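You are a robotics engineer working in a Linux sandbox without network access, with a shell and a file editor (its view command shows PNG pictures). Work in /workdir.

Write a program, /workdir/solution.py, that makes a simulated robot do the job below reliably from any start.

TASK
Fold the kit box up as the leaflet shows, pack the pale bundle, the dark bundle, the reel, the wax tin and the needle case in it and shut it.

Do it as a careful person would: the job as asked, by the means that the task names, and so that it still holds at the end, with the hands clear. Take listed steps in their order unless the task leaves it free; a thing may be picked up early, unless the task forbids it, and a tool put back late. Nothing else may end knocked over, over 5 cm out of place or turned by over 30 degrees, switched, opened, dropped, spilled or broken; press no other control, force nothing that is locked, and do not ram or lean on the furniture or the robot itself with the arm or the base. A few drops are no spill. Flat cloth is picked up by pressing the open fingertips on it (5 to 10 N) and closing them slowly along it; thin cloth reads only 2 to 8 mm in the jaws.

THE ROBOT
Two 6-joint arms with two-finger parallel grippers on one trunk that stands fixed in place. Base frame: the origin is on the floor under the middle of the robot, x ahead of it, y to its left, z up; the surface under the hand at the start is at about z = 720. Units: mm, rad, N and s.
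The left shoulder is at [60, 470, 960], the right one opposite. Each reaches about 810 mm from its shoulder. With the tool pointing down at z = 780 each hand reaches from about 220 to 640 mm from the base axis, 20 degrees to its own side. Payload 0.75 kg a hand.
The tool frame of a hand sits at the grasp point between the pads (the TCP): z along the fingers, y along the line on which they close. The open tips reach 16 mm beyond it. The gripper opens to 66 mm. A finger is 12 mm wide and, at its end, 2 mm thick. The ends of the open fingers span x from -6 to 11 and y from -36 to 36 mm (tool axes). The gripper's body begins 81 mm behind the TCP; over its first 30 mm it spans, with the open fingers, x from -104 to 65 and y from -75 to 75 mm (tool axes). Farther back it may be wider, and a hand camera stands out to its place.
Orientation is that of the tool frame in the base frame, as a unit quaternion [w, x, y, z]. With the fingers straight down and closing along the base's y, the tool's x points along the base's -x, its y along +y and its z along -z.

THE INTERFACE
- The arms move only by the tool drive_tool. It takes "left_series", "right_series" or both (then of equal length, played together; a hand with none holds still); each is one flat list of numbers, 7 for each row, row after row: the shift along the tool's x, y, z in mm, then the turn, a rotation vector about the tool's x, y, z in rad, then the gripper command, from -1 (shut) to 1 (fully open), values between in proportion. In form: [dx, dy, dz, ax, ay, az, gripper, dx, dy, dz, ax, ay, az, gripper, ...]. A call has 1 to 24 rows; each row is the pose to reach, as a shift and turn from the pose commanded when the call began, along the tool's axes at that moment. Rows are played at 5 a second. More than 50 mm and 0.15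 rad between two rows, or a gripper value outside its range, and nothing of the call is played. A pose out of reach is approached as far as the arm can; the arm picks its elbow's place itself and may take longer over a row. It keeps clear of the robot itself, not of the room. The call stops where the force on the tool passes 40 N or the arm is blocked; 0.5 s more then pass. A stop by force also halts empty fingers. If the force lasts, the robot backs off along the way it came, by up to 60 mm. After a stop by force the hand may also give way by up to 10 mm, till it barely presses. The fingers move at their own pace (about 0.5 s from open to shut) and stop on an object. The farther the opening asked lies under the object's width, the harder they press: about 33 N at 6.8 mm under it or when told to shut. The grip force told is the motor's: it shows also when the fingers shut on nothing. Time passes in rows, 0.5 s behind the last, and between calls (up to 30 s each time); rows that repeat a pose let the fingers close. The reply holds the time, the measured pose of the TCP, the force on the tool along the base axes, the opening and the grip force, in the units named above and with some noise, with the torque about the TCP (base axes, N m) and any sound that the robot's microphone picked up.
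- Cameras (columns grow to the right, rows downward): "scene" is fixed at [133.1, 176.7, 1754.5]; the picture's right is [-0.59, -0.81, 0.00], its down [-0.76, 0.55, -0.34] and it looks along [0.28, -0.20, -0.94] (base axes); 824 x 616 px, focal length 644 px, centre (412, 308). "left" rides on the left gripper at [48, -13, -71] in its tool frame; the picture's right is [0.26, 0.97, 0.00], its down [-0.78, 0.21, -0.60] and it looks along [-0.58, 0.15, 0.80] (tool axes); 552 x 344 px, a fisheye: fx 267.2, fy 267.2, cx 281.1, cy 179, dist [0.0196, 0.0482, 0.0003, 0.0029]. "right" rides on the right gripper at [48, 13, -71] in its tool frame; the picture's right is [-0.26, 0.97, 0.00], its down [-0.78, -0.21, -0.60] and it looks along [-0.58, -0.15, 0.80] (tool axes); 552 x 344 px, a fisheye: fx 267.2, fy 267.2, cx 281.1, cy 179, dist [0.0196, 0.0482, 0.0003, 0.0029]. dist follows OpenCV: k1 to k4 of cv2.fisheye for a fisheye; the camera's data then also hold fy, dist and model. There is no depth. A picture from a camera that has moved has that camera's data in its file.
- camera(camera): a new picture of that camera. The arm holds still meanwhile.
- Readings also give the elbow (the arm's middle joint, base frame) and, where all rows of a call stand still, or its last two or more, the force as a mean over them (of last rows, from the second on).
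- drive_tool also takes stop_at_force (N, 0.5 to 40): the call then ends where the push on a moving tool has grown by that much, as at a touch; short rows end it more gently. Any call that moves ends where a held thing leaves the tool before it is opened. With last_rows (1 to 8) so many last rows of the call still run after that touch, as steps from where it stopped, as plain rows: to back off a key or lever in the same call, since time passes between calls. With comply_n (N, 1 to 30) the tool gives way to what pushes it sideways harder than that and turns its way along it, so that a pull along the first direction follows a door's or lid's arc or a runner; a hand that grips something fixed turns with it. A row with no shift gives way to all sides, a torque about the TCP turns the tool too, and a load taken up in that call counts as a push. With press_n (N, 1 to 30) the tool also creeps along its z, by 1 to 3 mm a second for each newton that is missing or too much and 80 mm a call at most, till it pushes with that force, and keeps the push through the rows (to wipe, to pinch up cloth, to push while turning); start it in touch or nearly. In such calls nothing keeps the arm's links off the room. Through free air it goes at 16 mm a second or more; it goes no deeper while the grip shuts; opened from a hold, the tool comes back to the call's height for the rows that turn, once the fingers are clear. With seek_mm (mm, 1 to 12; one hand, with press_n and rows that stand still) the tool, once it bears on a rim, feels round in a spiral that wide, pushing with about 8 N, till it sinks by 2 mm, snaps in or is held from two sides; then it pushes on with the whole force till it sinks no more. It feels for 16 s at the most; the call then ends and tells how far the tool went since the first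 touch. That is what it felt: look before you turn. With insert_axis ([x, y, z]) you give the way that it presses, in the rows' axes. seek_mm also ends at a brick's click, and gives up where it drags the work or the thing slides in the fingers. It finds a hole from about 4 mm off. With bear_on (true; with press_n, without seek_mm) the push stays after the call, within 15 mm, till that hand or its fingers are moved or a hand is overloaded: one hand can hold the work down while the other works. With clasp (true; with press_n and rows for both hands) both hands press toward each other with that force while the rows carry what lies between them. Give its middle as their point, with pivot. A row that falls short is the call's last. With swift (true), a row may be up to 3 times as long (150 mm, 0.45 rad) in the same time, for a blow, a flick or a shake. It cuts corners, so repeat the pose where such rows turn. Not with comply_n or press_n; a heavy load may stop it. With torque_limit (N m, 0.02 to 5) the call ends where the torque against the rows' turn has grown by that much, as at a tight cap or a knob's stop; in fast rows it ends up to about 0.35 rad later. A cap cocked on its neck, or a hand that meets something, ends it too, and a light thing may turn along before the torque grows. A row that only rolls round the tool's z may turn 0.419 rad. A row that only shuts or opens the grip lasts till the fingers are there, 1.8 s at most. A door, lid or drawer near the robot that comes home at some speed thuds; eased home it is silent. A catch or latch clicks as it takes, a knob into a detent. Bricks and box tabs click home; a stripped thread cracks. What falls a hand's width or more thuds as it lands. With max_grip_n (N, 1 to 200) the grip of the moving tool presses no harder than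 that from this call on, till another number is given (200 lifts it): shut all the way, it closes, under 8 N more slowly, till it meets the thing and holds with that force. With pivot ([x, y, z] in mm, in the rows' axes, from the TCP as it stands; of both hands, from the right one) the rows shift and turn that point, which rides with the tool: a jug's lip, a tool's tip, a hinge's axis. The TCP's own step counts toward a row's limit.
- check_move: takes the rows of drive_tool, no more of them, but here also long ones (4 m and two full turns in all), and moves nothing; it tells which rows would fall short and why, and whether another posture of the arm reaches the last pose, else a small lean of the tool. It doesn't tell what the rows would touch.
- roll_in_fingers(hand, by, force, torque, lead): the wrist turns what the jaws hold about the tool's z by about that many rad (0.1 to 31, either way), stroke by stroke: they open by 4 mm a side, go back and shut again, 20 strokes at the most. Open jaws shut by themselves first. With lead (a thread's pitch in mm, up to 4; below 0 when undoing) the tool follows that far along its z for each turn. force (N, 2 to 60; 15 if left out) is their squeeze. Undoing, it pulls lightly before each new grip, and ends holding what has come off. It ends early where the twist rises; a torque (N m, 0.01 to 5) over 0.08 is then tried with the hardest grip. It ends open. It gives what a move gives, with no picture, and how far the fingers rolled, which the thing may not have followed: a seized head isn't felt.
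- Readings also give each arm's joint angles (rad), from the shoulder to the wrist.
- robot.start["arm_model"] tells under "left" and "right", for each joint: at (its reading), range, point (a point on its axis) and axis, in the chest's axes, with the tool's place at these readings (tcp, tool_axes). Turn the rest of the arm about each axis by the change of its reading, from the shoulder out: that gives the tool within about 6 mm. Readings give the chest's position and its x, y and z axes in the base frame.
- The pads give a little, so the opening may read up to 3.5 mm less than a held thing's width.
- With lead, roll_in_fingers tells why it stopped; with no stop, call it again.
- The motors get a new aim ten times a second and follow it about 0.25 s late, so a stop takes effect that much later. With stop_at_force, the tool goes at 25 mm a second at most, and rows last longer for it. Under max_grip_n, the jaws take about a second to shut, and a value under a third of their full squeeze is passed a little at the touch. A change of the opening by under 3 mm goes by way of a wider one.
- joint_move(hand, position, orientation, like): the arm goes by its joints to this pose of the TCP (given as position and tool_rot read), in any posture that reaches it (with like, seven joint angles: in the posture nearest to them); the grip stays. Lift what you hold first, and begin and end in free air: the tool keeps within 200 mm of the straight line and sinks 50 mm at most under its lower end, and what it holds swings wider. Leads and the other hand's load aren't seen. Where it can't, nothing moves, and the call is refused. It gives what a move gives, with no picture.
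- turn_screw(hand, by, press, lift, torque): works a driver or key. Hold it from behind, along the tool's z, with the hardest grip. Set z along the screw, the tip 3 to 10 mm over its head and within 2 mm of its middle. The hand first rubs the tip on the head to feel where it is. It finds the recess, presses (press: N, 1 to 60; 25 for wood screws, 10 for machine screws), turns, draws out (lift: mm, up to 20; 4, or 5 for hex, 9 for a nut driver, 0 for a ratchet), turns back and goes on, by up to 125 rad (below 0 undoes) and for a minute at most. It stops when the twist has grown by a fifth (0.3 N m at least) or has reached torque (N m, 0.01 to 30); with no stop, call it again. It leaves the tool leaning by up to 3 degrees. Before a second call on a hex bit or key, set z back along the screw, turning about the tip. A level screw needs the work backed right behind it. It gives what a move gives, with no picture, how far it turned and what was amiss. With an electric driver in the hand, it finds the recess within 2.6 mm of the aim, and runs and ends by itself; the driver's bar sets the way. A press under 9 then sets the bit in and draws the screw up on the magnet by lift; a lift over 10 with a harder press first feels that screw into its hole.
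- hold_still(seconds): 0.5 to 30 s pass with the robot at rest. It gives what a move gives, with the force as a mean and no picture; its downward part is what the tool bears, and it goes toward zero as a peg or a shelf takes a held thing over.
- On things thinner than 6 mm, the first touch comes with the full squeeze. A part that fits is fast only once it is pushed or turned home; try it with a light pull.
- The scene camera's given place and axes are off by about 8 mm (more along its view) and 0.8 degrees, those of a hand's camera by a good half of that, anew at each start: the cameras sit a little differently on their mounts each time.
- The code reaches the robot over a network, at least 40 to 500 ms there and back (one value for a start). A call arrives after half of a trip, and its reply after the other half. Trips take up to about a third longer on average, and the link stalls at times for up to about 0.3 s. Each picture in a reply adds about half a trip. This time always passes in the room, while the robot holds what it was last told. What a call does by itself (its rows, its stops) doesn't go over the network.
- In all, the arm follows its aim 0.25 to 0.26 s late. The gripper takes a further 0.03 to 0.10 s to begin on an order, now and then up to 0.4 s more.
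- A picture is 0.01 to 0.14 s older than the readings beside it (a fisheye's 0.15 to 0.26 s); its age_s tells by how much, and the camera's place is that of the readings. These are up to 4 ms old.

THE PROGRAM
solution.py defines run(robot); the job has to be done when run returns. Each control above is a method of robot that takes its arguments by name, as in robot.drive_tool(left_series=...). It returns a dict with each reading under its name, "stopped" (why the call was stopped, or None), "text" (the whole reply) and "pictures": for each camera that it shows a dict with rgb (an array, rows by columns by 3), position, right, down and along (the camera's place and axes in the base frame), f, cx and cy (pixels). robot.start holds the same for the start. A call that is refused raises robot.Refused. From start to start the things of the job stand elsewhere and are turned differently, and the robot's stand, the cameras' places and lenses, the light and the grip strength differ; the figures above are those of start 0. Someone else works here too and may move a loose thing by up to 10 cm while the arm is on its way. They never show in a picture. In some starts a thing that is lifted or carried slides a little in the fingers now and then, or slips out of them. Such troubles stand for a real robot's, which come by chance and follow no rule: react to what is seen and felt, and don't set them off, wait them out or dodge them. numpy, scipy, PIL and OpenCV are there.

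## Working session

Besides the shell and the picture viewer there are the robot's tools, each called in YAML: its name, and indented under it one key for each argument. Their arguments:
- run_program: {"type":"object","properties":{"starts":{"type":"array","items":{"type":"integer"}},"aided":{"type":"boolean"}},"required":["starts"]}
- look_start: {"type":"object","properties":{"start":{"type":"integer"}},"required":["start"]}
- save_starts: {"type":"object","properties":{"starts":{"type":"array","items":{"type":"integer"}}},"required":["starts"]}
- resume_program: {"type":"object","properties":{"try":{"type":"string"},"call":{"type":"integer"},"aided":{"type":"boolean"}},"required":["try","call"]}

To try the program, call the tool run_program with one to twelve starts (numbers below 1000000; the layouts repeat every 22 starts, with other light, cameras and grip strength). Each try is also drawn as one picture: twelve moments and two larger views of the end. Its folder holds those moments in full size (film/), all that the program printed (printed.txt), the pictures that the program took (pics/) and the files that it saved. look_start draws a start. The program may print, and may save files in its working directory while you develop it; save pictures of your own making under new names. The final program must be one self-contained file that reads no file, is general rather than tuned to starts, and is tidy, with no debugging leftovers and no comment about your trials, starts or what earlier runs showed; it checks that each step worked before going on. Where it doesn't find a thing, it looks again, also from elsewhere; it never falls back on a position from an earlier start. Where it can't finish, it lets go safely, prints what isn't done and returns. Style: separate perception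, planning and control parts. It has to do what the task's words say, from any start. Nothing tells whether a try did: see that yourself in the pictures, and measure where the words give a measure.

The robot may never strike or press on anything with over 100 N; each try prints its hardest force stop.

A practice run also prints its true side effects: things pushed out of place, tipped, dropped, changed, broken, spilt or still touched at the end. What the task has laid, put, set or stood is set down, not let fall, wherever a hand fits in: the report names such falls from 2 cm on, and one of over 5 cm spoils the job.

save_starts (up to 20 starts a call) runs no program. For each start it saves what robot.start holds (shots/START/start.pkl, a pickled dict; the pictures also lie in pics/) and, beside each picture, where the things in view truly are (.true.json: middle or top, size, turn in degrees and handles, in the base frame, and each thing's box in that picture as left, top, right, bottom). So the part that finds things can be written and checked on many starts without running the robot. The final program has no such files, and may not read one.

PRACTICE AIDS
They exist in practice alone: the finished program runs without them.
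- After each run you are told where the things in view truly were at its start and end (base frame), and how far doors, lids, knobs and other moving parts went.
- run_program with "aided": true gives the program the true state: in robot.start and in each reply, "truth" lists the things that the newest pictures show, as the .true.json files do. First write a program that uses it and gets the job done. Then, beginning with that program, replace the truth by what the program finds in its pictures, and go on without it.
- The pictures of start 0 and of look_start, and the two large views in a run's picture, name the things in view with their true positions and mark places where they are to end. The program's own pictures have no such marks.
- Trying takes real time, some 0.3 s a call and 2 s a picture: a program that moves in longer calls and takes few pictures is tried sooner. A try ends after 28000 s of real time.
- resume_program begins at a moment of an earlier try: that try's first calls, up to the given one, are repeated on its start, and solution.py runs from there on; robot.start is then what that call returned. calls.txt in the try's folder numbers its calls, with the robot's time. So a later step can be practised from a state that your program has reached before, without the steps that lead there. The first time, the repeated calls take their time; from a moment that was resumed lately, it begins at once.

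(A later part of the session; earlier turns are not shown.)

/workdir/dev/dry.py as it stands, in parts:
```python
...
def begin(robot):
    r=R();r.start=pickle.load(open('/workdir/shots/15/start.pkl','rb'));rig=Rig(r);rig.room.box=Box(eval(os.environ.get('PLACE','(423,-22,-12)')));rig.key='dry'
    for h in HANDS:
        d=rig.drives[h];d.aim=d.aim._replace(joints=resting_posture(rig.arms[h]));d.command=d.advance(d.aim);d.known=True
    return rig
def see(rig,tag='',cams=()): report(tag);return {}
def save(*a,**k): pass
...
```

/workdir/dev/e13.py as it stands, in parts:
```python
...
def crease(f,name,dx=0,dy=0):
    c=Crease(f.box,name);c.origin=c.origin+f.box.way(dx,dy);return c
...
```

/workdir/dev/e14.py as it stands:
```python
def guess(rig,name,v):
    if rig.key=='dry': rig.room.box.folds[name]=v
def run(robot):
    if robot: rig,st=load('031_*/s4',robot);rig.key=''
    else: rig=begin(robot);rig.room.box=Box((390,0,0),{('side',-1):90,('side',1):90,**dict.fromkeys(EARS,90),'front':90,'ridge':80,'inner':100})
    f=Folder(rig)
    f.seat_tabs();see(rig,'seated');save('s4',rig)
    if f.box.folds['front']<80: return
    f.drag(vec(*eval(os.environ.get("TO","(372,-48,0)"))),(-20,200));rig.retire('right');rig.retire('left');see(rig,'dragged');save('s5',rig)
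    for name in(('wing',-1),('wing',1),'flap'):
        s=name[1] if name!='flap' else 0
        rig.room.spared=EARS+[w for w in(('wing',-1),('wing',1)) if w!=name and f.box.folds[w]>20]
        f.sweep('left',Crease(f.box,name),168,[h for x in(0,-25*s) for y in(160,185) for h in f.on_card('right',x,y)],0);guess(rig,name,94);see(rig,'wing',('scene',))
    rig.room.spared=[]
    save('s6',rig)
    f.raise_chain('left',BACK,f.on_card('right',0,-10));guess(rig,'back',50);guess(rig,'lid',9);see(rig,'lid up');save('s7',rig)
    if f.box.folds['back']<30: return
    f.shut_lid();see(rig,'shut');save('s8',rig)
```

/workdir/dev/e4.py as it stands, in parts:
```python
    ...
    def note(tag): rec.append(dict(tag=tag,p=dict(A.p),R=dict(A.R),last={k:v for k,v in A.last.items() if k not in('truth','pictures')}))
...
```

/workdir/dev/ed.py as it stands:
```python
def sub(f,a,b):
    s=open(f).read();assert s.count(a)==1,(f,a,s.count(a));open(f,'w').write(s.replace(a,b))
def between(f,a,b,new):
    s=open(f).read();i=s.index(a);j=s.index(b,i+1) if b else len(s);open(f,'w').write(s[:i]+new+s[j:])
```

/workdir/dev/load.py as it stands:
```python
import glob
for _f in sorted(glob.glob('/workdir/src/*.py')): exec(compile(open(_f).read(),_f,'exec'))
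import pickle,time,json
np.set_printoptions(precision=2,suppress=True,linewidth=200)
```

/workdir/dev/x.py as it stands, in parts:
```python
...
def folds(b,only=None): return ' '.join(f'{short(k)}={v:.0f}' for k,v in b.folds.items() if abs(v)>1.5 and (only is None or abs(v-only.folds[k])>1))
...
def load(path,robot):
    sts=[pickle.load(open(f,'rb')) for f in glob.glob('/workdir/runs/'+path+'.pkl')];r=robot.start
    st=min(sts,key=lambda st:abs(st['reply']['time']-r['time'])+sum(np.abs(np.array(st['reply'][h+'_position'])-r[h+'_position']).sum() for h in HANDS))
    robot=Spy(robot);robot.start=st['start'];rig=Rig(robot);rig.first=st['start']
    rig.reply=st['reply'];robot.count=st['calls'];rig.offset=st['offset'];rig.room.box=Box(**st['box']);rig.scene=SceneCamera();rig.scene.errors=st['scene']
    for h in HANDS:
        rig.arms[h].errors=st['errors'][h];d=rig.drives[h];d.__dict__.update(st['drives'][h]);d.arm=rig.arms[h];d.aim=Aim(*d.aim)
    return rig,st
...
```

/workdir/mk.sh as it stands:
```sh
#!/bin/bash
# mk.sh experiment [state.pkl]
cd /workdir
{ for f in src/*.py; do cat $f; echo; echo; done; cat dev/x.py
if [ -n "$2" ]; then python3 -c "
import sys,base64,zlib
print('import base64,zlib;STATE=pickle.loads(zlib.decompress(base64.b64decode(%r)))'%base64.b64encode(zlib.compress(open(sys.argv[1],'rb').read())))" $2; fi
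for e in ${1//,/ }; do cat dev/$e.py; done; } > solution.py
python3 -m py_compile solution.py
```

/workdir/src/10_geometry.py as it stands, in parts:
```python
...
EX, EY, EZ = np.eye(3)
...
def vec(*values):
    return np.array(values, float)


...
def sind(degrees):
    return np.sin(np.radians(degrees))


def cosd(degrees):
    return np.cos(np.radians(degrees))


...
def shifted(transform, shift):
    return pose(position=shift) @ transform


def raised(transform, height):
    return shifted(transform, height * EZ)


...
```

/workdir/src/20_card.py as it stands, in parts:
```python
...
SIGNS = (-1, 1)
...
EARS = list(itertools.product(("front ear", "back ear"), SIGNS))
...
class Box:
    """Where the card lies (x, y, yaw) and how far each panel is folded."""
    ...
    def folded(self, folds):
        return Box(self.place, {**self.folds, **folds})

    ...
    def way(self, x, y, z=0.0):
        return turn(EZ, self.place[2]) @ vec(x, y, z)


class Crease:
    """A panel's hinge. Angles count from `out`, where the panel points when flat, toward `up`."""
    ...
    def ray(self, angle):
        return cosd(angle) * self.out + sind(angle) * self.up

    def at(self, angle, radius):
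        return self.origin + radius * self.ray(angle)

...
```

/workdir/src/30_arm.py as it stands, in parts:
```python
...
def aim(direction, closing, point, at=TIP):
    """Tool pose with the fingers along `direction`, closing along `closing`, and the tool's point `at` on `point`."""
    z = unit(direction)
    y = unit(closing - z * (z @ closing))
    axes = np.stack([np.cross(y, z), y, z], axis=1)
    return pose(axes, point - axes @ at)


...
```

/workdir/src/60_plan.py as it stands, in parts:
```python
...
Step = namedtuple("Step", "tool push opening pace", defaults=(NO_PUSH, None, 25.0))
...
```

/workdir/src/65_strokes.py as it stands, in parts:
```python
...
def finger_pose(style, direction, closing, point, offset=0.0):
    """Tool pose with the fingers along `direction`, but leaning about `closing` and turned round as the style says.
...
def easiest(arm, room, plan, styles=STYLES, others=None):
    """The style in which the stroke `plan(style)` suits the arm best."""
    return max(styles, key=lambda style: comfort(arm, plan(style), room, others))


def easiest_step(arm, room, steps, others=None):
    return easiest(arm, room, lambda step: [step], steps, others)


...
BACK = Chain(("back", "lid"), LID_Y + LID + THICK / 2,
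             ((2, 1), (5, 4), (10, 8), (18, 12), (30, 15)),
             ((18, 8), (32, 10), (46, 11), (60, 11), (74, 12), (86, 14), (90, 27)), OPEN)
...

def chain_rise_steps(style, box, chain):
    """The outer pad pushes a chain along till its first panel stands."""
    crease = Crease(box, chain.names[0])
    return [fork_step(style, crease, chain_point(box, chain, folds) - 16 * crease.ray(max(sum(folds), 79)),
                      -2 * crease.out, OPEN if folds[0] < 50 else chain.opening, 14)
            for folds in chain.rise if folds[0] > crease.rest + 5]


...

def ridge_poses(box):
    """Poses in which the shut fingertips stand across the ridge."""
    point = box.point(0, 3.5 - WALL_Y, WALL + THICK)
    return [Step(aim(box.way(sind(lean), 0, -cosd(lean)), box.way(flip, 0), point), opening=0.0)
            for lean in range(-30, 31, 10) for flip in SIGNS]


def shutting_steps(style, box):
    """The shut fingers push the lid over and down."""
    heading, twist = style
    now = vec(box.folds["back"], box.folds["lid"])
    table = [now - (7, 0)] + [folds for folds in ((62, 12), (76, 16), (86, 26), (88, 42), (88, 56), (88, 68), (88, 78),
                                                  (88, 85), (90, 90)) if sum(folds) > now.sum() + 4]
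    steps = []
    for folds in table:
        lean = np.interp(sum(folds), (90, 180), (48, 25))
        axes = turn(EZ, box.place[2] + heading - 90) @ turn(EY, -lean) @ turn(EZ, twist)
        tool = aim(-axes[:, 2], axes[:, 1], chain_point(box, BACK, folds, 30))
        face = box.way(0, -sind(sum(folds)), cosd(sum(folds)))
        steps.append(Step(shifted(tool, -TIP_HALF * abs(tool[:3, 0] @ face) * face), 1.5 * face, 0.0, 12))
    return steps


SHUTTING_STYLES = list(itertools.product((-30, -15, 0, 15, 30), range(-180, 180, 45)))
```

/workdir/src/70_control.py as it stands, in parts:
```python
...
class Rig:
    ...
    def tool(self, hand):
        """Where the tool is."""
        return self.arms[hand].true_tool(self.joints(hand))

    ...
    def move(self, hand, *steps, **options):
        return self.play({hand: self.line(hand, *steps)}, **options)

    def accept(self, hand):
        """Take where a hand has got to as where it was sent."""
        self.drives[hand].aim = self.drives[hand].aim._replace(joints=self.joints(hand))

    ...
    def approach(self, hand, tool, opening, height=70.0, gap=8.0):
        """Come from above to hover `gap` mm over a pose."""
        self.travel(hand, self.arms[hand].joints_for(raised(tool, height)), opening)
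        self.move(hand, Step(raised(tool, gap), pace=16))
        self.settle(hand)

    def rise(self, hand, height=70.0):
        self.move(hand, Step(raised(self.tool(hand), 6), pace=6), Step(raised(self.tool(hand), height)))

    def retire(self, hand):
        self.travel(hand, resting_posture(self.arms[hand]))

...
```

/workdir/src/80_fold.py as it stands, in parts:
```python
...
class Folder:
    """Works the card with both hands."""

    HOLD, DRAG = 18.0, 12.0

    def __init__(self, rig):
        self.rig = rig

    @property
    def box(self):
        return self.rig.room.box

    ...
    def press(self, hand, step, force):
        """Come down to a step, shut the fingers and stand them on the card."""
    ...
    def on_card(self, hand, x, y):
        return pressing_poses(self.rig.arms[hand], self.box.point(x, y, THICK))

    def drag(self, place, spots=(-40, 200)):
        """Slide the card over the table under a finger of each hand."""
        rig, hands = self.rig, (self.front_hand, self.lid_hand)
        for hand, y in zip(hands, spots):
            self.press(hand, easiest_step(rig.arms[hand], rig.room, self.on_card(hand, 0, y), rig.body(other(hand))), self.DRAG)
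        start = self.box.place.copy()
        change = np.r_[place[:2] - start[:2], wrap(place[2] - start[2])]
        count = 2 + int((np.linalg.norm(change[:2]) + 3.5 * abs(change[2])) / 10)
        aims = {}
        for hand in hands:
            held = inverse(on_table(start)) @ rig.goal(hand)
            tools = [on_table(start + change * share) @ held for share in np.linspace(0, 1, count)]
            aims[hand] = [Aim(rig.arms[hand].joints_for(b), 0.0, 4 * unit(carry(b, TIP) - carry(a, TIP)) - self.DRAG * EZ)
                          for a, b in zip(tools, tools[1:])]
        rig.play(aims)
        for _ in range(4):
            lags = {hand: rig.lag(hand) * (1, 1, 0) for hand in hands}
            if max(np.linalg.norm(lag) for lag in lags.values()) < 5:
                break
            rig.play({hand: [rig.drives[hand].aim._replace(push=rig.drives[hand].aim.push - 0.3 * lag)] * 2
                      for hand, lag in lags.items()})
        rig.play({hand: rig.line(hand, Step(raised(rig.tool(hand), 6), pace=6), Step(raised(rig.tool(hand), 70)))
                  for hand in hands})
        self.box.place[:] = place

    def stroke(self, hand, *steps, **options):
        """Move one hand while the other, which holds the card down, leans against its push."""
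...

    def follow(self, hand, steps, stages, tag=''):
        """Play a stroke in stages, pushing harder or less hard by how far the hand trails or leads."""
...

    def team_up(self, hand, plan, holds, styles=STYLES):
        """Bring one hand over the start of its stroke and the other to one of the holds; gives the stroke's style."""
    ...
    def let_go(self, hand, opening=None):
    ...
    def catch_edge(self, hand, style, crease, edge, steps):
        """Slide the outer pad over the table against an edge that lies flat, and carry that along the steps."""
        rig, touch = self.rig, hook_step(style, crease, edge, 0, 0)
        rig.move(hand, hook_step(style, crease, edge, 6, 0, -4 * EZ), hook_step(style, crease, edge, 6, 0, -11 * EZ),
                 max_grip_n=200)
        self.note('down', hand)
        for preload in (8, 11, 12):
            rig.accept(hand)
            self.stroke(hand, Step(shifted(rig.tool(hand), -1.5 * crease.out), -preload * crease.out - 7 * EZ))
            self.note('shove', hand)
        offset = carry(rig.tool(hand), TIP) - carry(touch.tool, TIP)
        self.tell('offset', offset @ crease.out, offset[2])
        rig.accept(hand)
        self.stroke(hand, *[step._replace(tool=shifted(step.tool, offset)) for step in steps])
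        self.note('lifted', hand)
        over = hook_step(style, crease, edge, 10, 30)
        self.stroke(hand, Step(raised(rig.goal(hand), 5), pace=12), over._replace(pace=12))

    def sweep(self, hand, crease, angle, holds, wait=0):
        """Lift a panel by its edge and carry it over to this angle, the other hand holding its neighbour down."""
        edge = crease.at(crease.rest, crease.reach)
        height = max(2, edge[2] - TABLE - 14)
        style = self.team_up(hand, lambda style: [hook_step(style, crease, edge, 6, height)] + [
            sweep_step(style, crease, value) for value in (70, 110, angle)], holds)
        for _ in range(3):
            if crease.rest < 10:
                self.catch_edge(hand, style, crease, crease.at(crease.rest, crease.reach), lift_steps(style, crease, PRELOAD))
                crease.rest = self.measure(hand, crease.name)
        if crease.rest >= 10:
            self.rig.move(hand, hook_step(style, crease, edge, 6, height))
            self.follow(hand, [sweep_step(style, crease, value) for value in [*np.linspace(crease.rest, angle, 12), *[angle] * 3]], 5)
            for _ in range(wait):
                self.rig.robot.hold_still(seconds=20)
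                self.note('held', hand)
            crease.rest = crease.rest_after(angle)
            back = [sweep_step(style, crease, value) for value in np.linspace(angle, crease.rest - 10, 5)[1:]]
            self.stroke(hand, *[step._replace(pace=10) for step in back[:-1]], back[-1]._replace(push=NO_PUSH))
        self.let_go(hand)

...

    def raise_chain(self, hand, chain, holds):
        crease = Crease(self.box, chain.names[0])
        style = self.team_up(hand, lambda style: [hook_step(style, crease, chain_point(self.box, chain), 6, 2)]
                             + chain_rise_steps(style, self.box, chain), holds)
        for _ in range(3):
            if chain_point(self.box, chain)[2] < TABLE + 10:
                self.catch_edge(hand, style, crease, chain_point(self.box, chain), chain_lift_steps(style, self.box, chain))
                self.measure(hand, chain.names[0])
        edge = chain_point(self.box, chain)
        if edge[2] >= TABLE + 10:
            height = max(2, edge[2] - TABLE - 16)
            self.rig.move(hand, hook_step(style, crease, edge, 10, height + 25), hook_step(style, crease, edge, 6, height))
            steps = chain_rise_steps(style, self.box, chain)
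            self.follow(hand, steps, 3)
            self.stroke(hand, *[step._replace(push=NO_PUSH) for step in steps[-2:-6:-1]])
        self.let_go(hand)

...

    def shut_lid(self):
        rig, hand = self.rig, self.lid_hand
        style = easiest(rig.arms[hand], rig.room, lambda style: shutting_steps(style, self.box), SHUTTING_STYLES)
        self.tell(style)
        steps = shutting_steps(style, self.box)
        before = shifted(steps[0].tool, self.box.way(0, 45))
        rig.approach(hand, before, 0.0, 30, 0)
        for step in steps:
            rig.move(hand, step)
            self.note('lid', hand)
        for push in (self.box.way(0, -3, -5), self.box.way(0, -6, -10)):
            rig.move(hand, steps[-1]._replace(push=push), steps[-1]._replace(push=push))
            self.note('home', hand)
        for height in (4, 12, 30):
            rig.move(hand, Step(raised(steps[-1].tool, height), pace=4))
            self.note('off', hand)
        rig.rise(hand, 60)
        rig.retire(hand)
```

View /workdir/runs/032_start13/film.png

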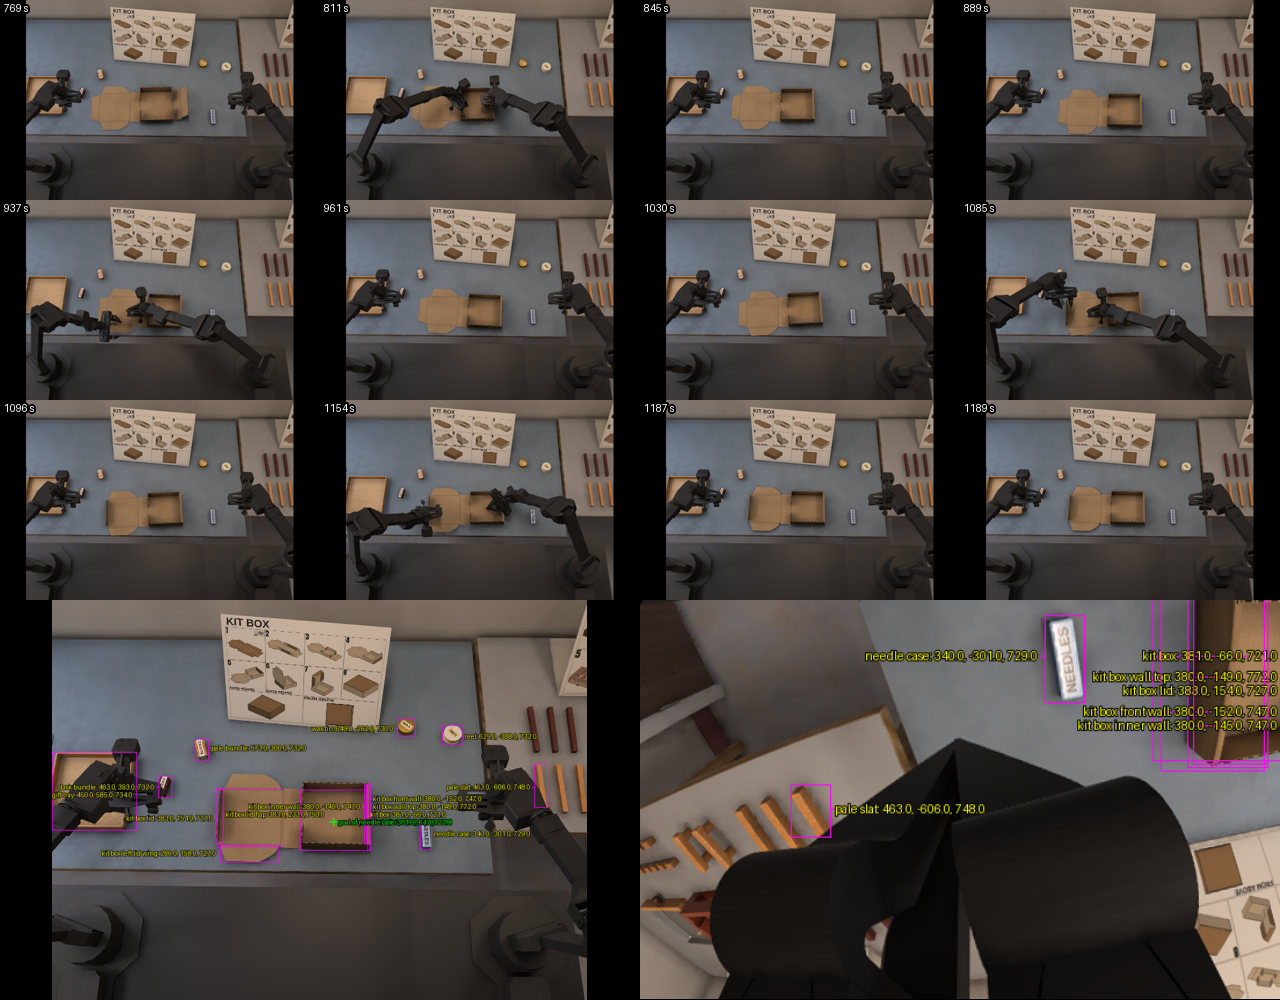

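```bash
cd /workdir && ls runs/032_start13/pics/*.png | xargs -n1 basename | tr '\n' ' ' | cut -c1-1200; grep -n camera runs/032_start13/calls.txt | tail -130 | head -60 | awk '{printf "%s ", $1}'
```

```text
599_right.png 607_right.png 609_right.png 611_right.png 614_scene.png 616_left.png 618_right.png 641_scene.png 643_left.png 645_right.png 657_left.png 659_left.png 661_left.png 663_left.png 665_left.png 668_left.png 670_left.png 672_left.png 674_left.png 676_left.png 678_left.png 681_left.png 684_left.png 686_left.png 688_left.png 690_left.png 692_left.png 695_left.png 698_left.png 702_right.png 704_scene.png 716_left.png 718_left.png 720_left.png 722_left.png 724_left.png 727_left.png 729_left.png 731_left.png 733_left.png 735_left.png 737_left.png 740_left.png 742_left.png 744_left.png 746_left.png 748_left.png 751_left.png 754_left.png 757_left.png 761_right.png 763_scene.png 775_left.png 777_left.png 779_left.png 781_left.png 783_left.png 786_left.png 788_left.png 790_left.png 792_left.png 794_left.png 796_left.png 799_left.png 802_left.png 804_left.png 806_left.png 808_left.png 810_left.png 815_left.png 819_right.png 821_scene.png 838_left.png 840_left.png 842_left.png 844_left.png 846_left.png 849_left.png 851_left.png 853_left.png 855_left.png 857_left.png 859_left.png 863_left.png 865_left.png 867_left.png 869_left.png 871_left.png 873_left.png 876_left.png 879_left.png 884
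436:436 440:440 445:445 447:447 463:463 465:465 467:467 469:469 471:471 474:474 477:477 479:479 481:481 485:485 489:489 491:491 505:505 507:507 509:509 511:511 513:513 515:515 517:517 519:519 521:521 523:523 525:525 527:527 529:529 531:531 533:533 536:536 540:540 542:542 544:544 546:546 554:554 556:556 558:558 561:561 563:563 565:565 588:588 590:590 592:592 604:604 606:606 608:608 610:610 612:612 615:615 617:617 619:619 621:621 623:623 625:625 628:628 630:630 632:632 634:634 
```

```bash
cd /workdir && python3 dev/tile.py --s 0.8 32 3 657 663 665 716 718 722 775 781 794 && cp tmp/a.png tmp/b.png
```

```text
(no output)
```

View /workdir/tmp/b.png

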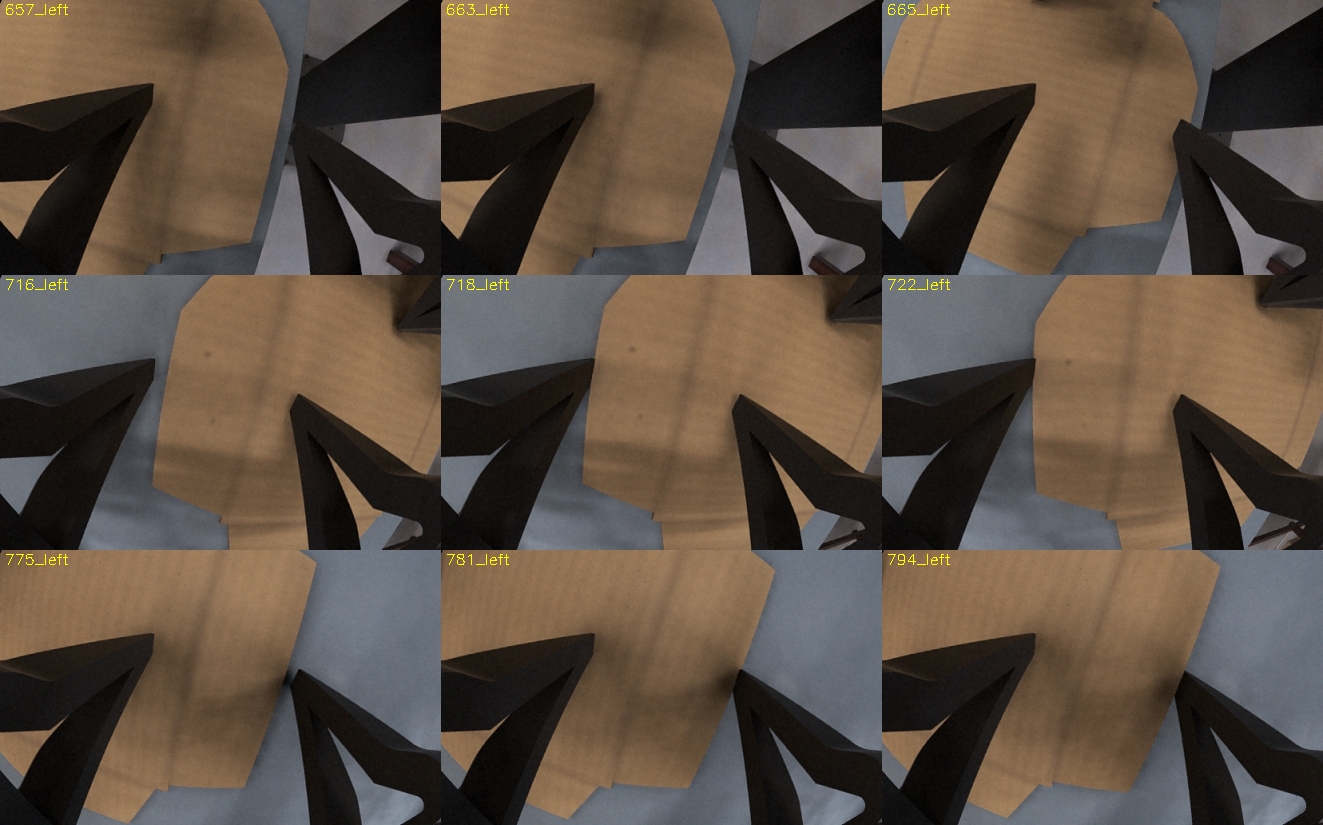

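```bash
cd /workdir && python3 - <<'E'
exec(open('dev/ed.py').read())
sub('src/65_strokes.py','def chain_rise_steps','''def flap_steps(style, box):
    """The jaws hold the standing flap and lift the lid by it."""
    steps = []
    for back, lid, lean in ((0, 0, 0), (5, 2, 6), (12, 8, 15), (22, 12, 22), (31, 14, 26)):
        flap = Crease(box.folded({"back": back, "lid": lid}), "flap")
        angle = flap.rest + lean - back - lid
        steps.append(Step(finger_pose(style, -flap.ray(angle), flap.ray(angle - 90), flap.at(angle, 18)),
                          0.03 * back * EZ, 0.0, 12))
    return steps


def chain_rise_steps''')
between('src/80_fold.py','        for preload in (8, 11, 12):','        offset = carry','''        for shove in (8, 10, 12, 14, 16):
            rig.accept(hand)
            self.stroke(hand, Step(shifted(rig.tool(hand), -1.5 * crease.out), -shove * crease.out - 6 * EZ))
            self.note('shove', hand)
            if (rig.tool(hand) - touch.tool)[:3, 3] @ crease.out < 1.0:
                break
''')
sub('src/80_fold.py','''    def raise_chain(self, hand, chain, holds):''','''    def lift_lid(self, holds):
        rig, hand = self.rig, self.lid_hand
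        style = self.team_up(hand, lambda style: [step._replace(opening=40.0) for step in flap_steps(style, self.box)], holds)
        steps = flap_steps(style, self.box)
        rig.move(hand, steps[0]._replace(opening=40.0), *[steps[0]] * 4, max_grip_n=200)
        self.note('gripped', hand)
        self.follow(hand, steps[1:], 2)
        self.stroke(hand, *steps[-2:1:-1], *[steps[2]._replace(opening=50.0)] * 3)
        self.let_go(hand)

    def raise_chain(self, hand, chain, holds):''')
sub('src/80_fold.py','HOLD, DRAG = 18.0, 12.0','HOLD, DRAG = 22.0, 12.0')
sub('src/80_fold.py','for _ in range(3):\n            if crease.rest < 10','for _ in range(4):\n            if crease.rest < 10')
between('src/80_fold.py','    def shut_lid',None,'''    def shut_lid(self):
        rig, hand, holder = self.rig, self.lid_hand, self.front_hand
        style = easiest(rig.arms[hand], rig.room, lambda style: shutting_steps(style, self.box), SHUTTING_STYLES)
        self.tell(style)
        steps = shutting_steps(style, self.box)
        self.press(holder, easiest_step(rig.arms[holder], rig.room, ridge_poses(self.box)), 14)
        before = shifted(steps[0].tool, self.box.way(0, 45))
        rig.approach(hand, before, 0.0, 30, 0)
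        for k, step in enumerate(steps):
            if k == len(steps) - 6:
                rig.move(holder, Step(raised(rig.tool(holder), 6), pace=6),
                         Step(shifted(rig.tool(holder), self.box.way(0, -90, 40))))
            rig.move(hand, step)
            self.note('lid', hand)
        for push in (self.box.way(0, -1, -5), self.box.way(0, -3, -12)):
            rig.move(hand, steps[-1]._replace(push=push), steps[-1]._replace(push=push))
            self.note('home', hand)
        for height in (4, 12, 30):
            rig.move(hand, Step(raised(steps[-1].tool, height), pace=4))
            self.note('off', hand)
        rig.rise(hand, 60)
        rig.retire(hand)
        rig.retire(holder)
''')
sub('src/65_strokes.py','''((62, 12), (76, 16), (86, 26), (88, 42), (88, 56), (88, 68), (88, 78),
                                                  (88, 85), (90, 90))''','''((62, 12), (76, 16), (85, 28), (85, 45), (85, 58), (85, 70), (85, 80),
                                                  (87, 86), (90, 90))''')
open('dev/e15.py','w').write('''def run(robot):
    if robot: rig,st=load('032_*/s4',robot);rig.key=''
    else: rig=begin(robot);rig.room.box=Box((400,0,0),{('side',-1):90,('side',1):90,**dict.fromkeys(EARS,90),'front':90,'ridge':90,'inner':90})
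    f=Folder(rig);WALLS=['front','ridge',('side',-1),('side',1)]+EARS
    rig.room.spared=WALLS
    f.drag(vec(*eval(os.environ.get("TO","(400,-65,0)"))),(15,200));rig.retire('right');rig.retire('left');see(rig,'dragged');save('s5',rig)
    for name in(('wing',-1),('wing',1),'flap'):
        s=name[1] if name!='flap' else 0
        rig.room.spared=WALLS+[w for w in(('wing',-1),('wing',1)) if w!=name and f.box.folds[w]>20]
        c=Crease(f.box,name);c.origin=c.origin+f.box.way(0,-12*abs(s))
        f.sweep('left',c,163 if s else 168,[h for x in((-25*s,-50*s) if s else (0,)) for y in((190,) if s else (160,185)) for h in f.on_card('right',x,y)],0);guess(rig,name,90);see(rig,'wing',('scene',))
    rig.room.spared=WALLS
    save('s6',rig)
    if min(f.box.folds[n] for n in (('wing',-1),('wing',1),'flap'))<70: return
    holds=[h for y in(0,25) for h in f.on_card('right',0,y)]
    f.lift_lid(holds);guess(rig,'back',11);guess(rig,'lid',3);see(rig,'lifted')
    f.raise_chain('left',BACK,holds);guess(rig,'back',50);guess(rig,'lid',9);see(rig,'lid up');save('s7',rig)
    if f.box.folds['back']<30: return
    rig.room.spared=[]
    f.shut_lid();see(rig,'shut');save('s8',rig)
''')
E
python3 dev/dry.py e15 2>&1 | cut -c1-150; ./mk.sh e15
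```

```text
dragged      {'step': 0.66, 'marginr': (0.25, 1), 'hands': 95, 'roomr': 15, 'marginl': (0.37, 4), 'rooml': 53} t=24
   Style(lean=35, flip=1) 44.0
   offset 2.2737367544323206e-13 1.1368683772161603e-13
Traceback (most recent call last):
  File "/workdir/dev/dry.py", line 35, in <module>
    run(None)
    ~~~^^^^^^
  File "<string>", line 11, in run
NameError: name 'guess' is not defined
```

```bash
cd /workdir && python3 dev/dry.py e15 2>&1 | cut -c1-150 | head -3 >/dev/null; cat >> dev/x.py <<'E'
def guess(rig,name,v):
    if rig.key=='dry': rig.room.box.folds[name]=v
E
python3 dev/dry.py e15 2>&1 | cut -c1-150; ./mk.sh e15
```

```text
dragged      {'step': 0.66, 'marginr': (0.25, 1), 'hands': 95, 'roomr': 15, 'marginl': (0.37, 4), 'rooml': 53} t=24
   Style(lean=35, flip=1) 44.0
   offset 2.2737367544323206e-13 1.1368683772161603e-13
wing         {'step': 0.75, 'marginr': (0.01, 1), 'hands': 33, 'roomr': 0, 'marginl': (0.18, 4), 'rooml': 11} t=73
   Style(lean=-25, flip=-1) 34.0
   offset 1.1368683772161603e-13 3.410605131648481e-13
wing         {'step': 0.67, 'marginr': (0.1, 1), 'hands': 39, 'roomr': 22, 'marginl': (0.26, 1), 'rooml': 35} t=122
   Style(lean=20, flip=1) 34.0
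   offset 1.9895196601282805e-13 -4.547473508864641e-13
wing         {'step': 0.67, 'marginr': (0.14, 1), 'hands': 46, 'roomr': 19, 'marginl': (0.36, 1), 'rooml': 46} t=166
   Style(lean=0, flip=1) 10.0
lifted       {'step': 0.64, 'marginr': (0.35, 1), 'hands': 123, 'roomr': 38, 'marginl': (0.47, 4), 'rooml': 57} t=196
   Style(lean=-35, flip=-1) 34.0
lid up       {'step': 0.71, 'marginr': (0.37, 1), 'hands': 38, 'roomr': 8, 'marginl': (0.18, 4), 'rooml': -2} t=243
   (30, 0)
shut         {'step': 0.72, 'marginr': (0.52, 4), 'hands': -21, 'roomr': 83, 'marginl': (0.0, 4), 'rooml': -4} t=291
```

```bash
cd /workdir && python3 dev/dry.py e15 -v 2>&1 | cut -c1-150 | tail -28
```

```text
wing         {'step': 0.67, 'marginl': (0.38, 1), 'hands': 48, 'rooml': 56, 'marginr': (0.14, 1), 'roomr': 19} t=166
   Style(lean=0, flip=1) 10.0
  gripped    {'step': 0.63, 'marginr': (0.35, 1), 'hands': 174, 'roomr': 38, 'marginl': (0.53, 4), 'rooml': 57} t=179
   1         {'step': 0.47, 'marginl': (0.58, 4), 'hands': 146, 'rooml': 65, 'marginr': (0.35, 1), 'roomr': 38} t=181
   3         {'step': 0.2, 'marginl': (0.47, 4), 'hands': 123, 'rooml': 124, 'marginr': (0.35, 1), 'roomr': 38} t=183
lifted       {'step': 0.64, 'marginl': (0.51, 1), 'hands': 129, 'rooml': 116, 'marginr': (0.35, 1), 'roomr': 38} t=196
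   Style(lean=-35, flip=-1) 34.0
   2         {'step': 0.71, 'marginr': (0.37, 1), 'hands': 154, 'roomr': 8, 'marginl': (0.18, 4), 'rooml': -2} t=220
   4         {'step': 0.27, 'marginl': (0.53, 4), 'hands': 94, 'rooml': 108, 'marginr': (0.37, 1), 'roomr': 8} t=223
   6         {'step': 0.23, 'marginl': (0.26, 1), 'hands': 38, 'rooml': 125, 'marginr': (0.37, 1), 'roomr': 8} t=225
lid up       {'step': 0.68, 'marginl': (0.33, 1), 'hands': 49, 'rooml': 103, 'marginr': (0.37, 1), 'roomr': 8} t=243
   (30, 0)
  lid        {'step': 0.71, 'marginr': (0.56, 4), 'hands': 180, 'roomr': 83, 'marginl': (0.13, 4), 'rooml': 44} t=259
  lid        {'step': 0.38, 'marginl': (0.02, 4), 'hands': 116, 'rooml': 23} t=261
  lid        {'step': 0.22, 'marginl': (0.0, 4), 'hands': 61, 'rooml': 1} t=263
  lid        {'step': 0.23, 'marginl': (0.02, 4), 'hands': 6, 'rooml': -4} t=264
  lid        {'step': 0.54, 'marginr': (0.52, 4), 'hands': 6, 'roomr': 86, 'marginl': (0.2, 4), 'rooml': 38} t=268
  lid        {'step': 0.21, 'marginl': (0.34, 4), 'hands': 40, 'rooml': 60} t=269
  lid        {'step': 0.18, 'marginl': (0.31, 1), 'hands': 9, 'rooml': 70} t=271
  lid        {'step': 0.23, 'marginl': (0.22, 1), 'hands': -13, 'rooml': 74} t=272
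  lid        {'step': 0.19, 'marginl': (0.14, 1), 'hands': -17, 'rooml': 70} t=273
  lid        {'step': 0.16, 'marginl': (0.06, 1), 'hands': -18, 'rooml': 58} t=274
  home       {'step': 0.16, 'marginl': (0.06, 1), 'hands': -15, 'rooml': 58} t=275
  home       {'step': 0.33, 'marginl': (0.06, 1), 'hands': -15, 'rooml': 58} t=276
  off        {'step': 0.72, 'marginl': (0.07, 1), 'hands': -16, 'rooml': 60} t=277
  off        {'step': 0.08, 'marginl': (0.07, 1), 'hands': -17, 'rooml': 65} t=279
  off        {'step': 0.07, 'marginl': (0.09, 1), 'hands': -21, 'rooml': 73} t=280
shut         {'step': 0.68, 'marginl': (0.11, 1), 'hands': -17, 'rooml': 56, 'marginr': (0.55, 4), 'roomr': 148} t=291
```

```bash
cd /workdir && python3 - <<'E'
exec(open('dev/ed.py').read())
sub('src/65_strokes.py','''    return [Step(aim(box.way(sind(lean), 0, -cosd(lean)), box.way(flip, 0), point), opening=0.0)
            for lean in range(-30, 31, 10) for flip in SIGNS]''','''    return [Step(aim(box.way(sind(lean), sind(outward), -cosd(lean) * cosd(outward)), box.way(flip, 0),
                     point - box.way(0, 0.1 * outward)), opening=0.0) for lean in range(-30, 31, 10) for flip in SIGNS]''')
sub('src/65_strokes.py','def ridge_poses(box):','def ridge_poses(box, outward=0):')
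sub('src/80_fold.py','ridge_poses(self.box)), 14)','ridge_poses(self.box, 25)), 14)')
sub('src/80_fold.py','if k == len(steps) - 6:','if k == len(steps) - 5:')
sub('src/80_fold.py','self.box.way(0, -90, 40)','self.box.way(0, -140, 30)')
E
python3 dev/dry.py e15 -v 2>&1 | cut -c1-150 | tail -17; ./mk.sh e15
```

```text
   (30, 0)
  lid        {'step': 0.71, 'marginr': (0.55, 1), 'hands': 252, 'roomr': 79, 'marginl': (0.13, 4), 'rooml': 44} t=259
  lid        {'step': 0.38, 'marginl': (0.02, 4), 'hands': 188, 'rooml': 23} t=261
  lid        {'step': 0.22, 'marginl': (0.0, 4), 'hands': 133, 'rooml': 1} t=263
  lid        {'step': 0.23, 'marginl': (0.02, 4), 'hands': 79, 'rooml': -4} t=265
  lid        {'step': 0.2, 'marginl': (0.2, 4), 'hands': 50, 'rooml': 38} t=266
  lid        {'step': 0.51, 'marginr': (0.55, 1), 'hands': 50, 'roomr': 82, 'marginl': (0.34, 4), 'rooml': 60} t=270
  lid        {'step': 0.18, 'marginl': (0.31, 1), 'hands': 113, 'rooml': 70} t=271
  lid        {'step': 0.23, 'marginl': (0.22, 1), 'hands': 98, 'rooml': 74} t=273
  lid        {'step': 0.19, 'marginl': (0.14, 1), 'hands': 88, 'rooml': 70} t=274
  lid        {'step': 0.16, 'marginl': (0.06, 1), 'hands': 80, 'rooml': 58} t=275
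  home       {'step': 0.16, 'marginl': (0.06, 1), 'hands': 80, 'rooml': 58} t=276
  home       {'step': 0.33, 'marginl': (0.06, 1), 'hands': 80, 'rooml': 58} t=277
  off        {'step': 0.72, 'marginl': (0.07, 1), 'hands': 79, 'rooml': 60} t=278
  off        {'step': 0.08, 'marginl': (0.07, 1), 'hands': 79, 'rooml': 65} t=279
  off        {'step': 0.07, 'marginl': (0.09, 1), 'hands': 79, 'rooml': 73} t=281
shut         {'step': 0.65, 'marginl': (0.11, 1), 'hands': 79, 'rooml': 81, 'marginr': (0.76, 4), 'roomr': 120} t=292
```

resume_program:
  try: "032_start13"
  call: 565
  aided: true

```text
start 13: the program ran to its end; ended at 1249 s after 295 calls; force stops 0; side effects: none; picture: runs/033_start13/film.png
truly, at the start (base frame, mm): kit box middle [479.0, -29.0, 721.0], turned 11.0 degrees; pale bundle middle [573.0, 300.0, 732.0], turned -73.0 degrees; kit box inside top [479.0, -27.0, 723.0], turned 11.0 degrees; dark bundle middle [463.0, 393.0, 732.0], turned -102.0 degrees; reel middle [625.0, -388.0, 732.0], turned 42.0 degrees; wax tin middle [649.0, -262.0, 730.0], turned -130.0 degrees; needle case middle [340.0, -301.0, 729.0], turned -179.0 degrees; kit box inner wall middle [512.0, -195.0, 721.0], turned to -0.0 degrees (shut 90.0, open 0.0); kit box wall top middle [506.0, -168.0, 721.0], turned to -0.0 degrees (shut 90.0, open 0.0); kit box left front ear middle [396.0, -160.0, 721.0], turned to -0.0 degrees (shut 90.0, open 0.0); kit box front wall middle [501.0, -139.0, 721.0], turned to -0.0 degrees (shut 90.0, open 0.0); kit box left back ear middle [353.0, 60.0, 721.0], turned to 0.0 degrees (shut 90.0, open 0.0); kit box left lid wing middle [342.0, 171.0, 721.0], turned to 0.0 degrees (shut 90.0, open 0.0); kit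 box right front ear middle [606.0, -119.0, 721.0], turned to -0.0 degrees (shut 90.0, open 0.0); kit box back wall middle [458.0, 81.0, 721.0], turned to -0.0 degrees (shut 90.0, open 0.0); kit box lid middle [437.0, 186.0, 721.0], turned to 0.0 degrees (shut 90.0, open 0.0)
truly, at the end (base frame, mm): kit box middle [383.0, -73.0, 721.0], turned -3.0 degrees; pale bundle middle [573.0, 300.0, 732.0], turned -73.0 degrees; kit box inside top [383.0, -71.0, 723.0], turned -3.0 degrees; dark bundle middle [463.0, 393.0, 732.0], turned -102.0 degrees; reel middle [625.0, -388.0, 732.0], turned 42.0 degrees; wax tin middle [649.0, -262.0, 730.0], turned -130.0 degrees; needle case middle [340.0, -301.0, 729.0], turned -179.0 degrees; kit box lid flap middle [397.0, 225.0, 758.0], turned to 92.6 degrees (shut 90.0, open 0.0); kit box wall top middle [379.0, -156.0, 773.0], turned to 89.9 degrees (shut 90.0, open 0.0); kit box left lid wing middle [316.0, 151.0, 752.0], turned to 90.0 degrees (shut 90.0, open 0.0); kit box front wall middle [379.0, -160.0, 747.0], turned to 89.4 degrees (shut 90.0, open 0.0); kit box inner wall middle [379.0, -153.0, 747.0], turned to 89.3 degrees (shut 90.0, open 0.0); kit box lid middle [393.0, 146.0, 732.0], turned to -3.1 degrees (shut 90.0, open 0.0); kit box right front ear middle [431.0, -159.0, 747.0], turned to 89.6 degrees (shut 90.0, open 0.0); pale slat middle [463.0, -606.0, 748.0], turned -90.0 degrees; gift tray middle [450.0, 585.0, 734.0], turned -90.0 degrees
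truly, parts that move: kit box inner wall turns from 90 (shut) to 0 (open) degrees: -0 at the start, -0 to 101.4 on the way, 89.3 at the end; kit box wall top turns from 90 (shut) to 0 (open) degrees: -0 at the start, -0 to 90 on the way, 89.9 at the end; kit box left front ear turns from 90 (shut) to 0 (open) degrees: -0 at the start, -0 to 89.6 on the way, 89.6 at the end; kit box front wall turns from 90 (shut) to 0 (open) degrees: -0 at the start, -0 to 90.2 on the way, 89.4 at the end; kit box left back ear turns from 90 (shut) to 0 (open) degrees: 0 at the start, 0 to 92 on the way, 91.8 at the end; kit box left lid wing turns from 90 (shut) to 0 (open) degrees: 0 at the start, 0 to 164.8 on the way, 90 at the end; kit box right front ear turns from 90 (shut) to 0 (open) degrees: -0 at the start, -0 to 90.4 on the way, 89.6 at the end; kit box back wall turns from 90 (shut) to 0 (open) degrees: -0 at the start, -0.8 to 6.5 on the way, 6.5 at the end
```

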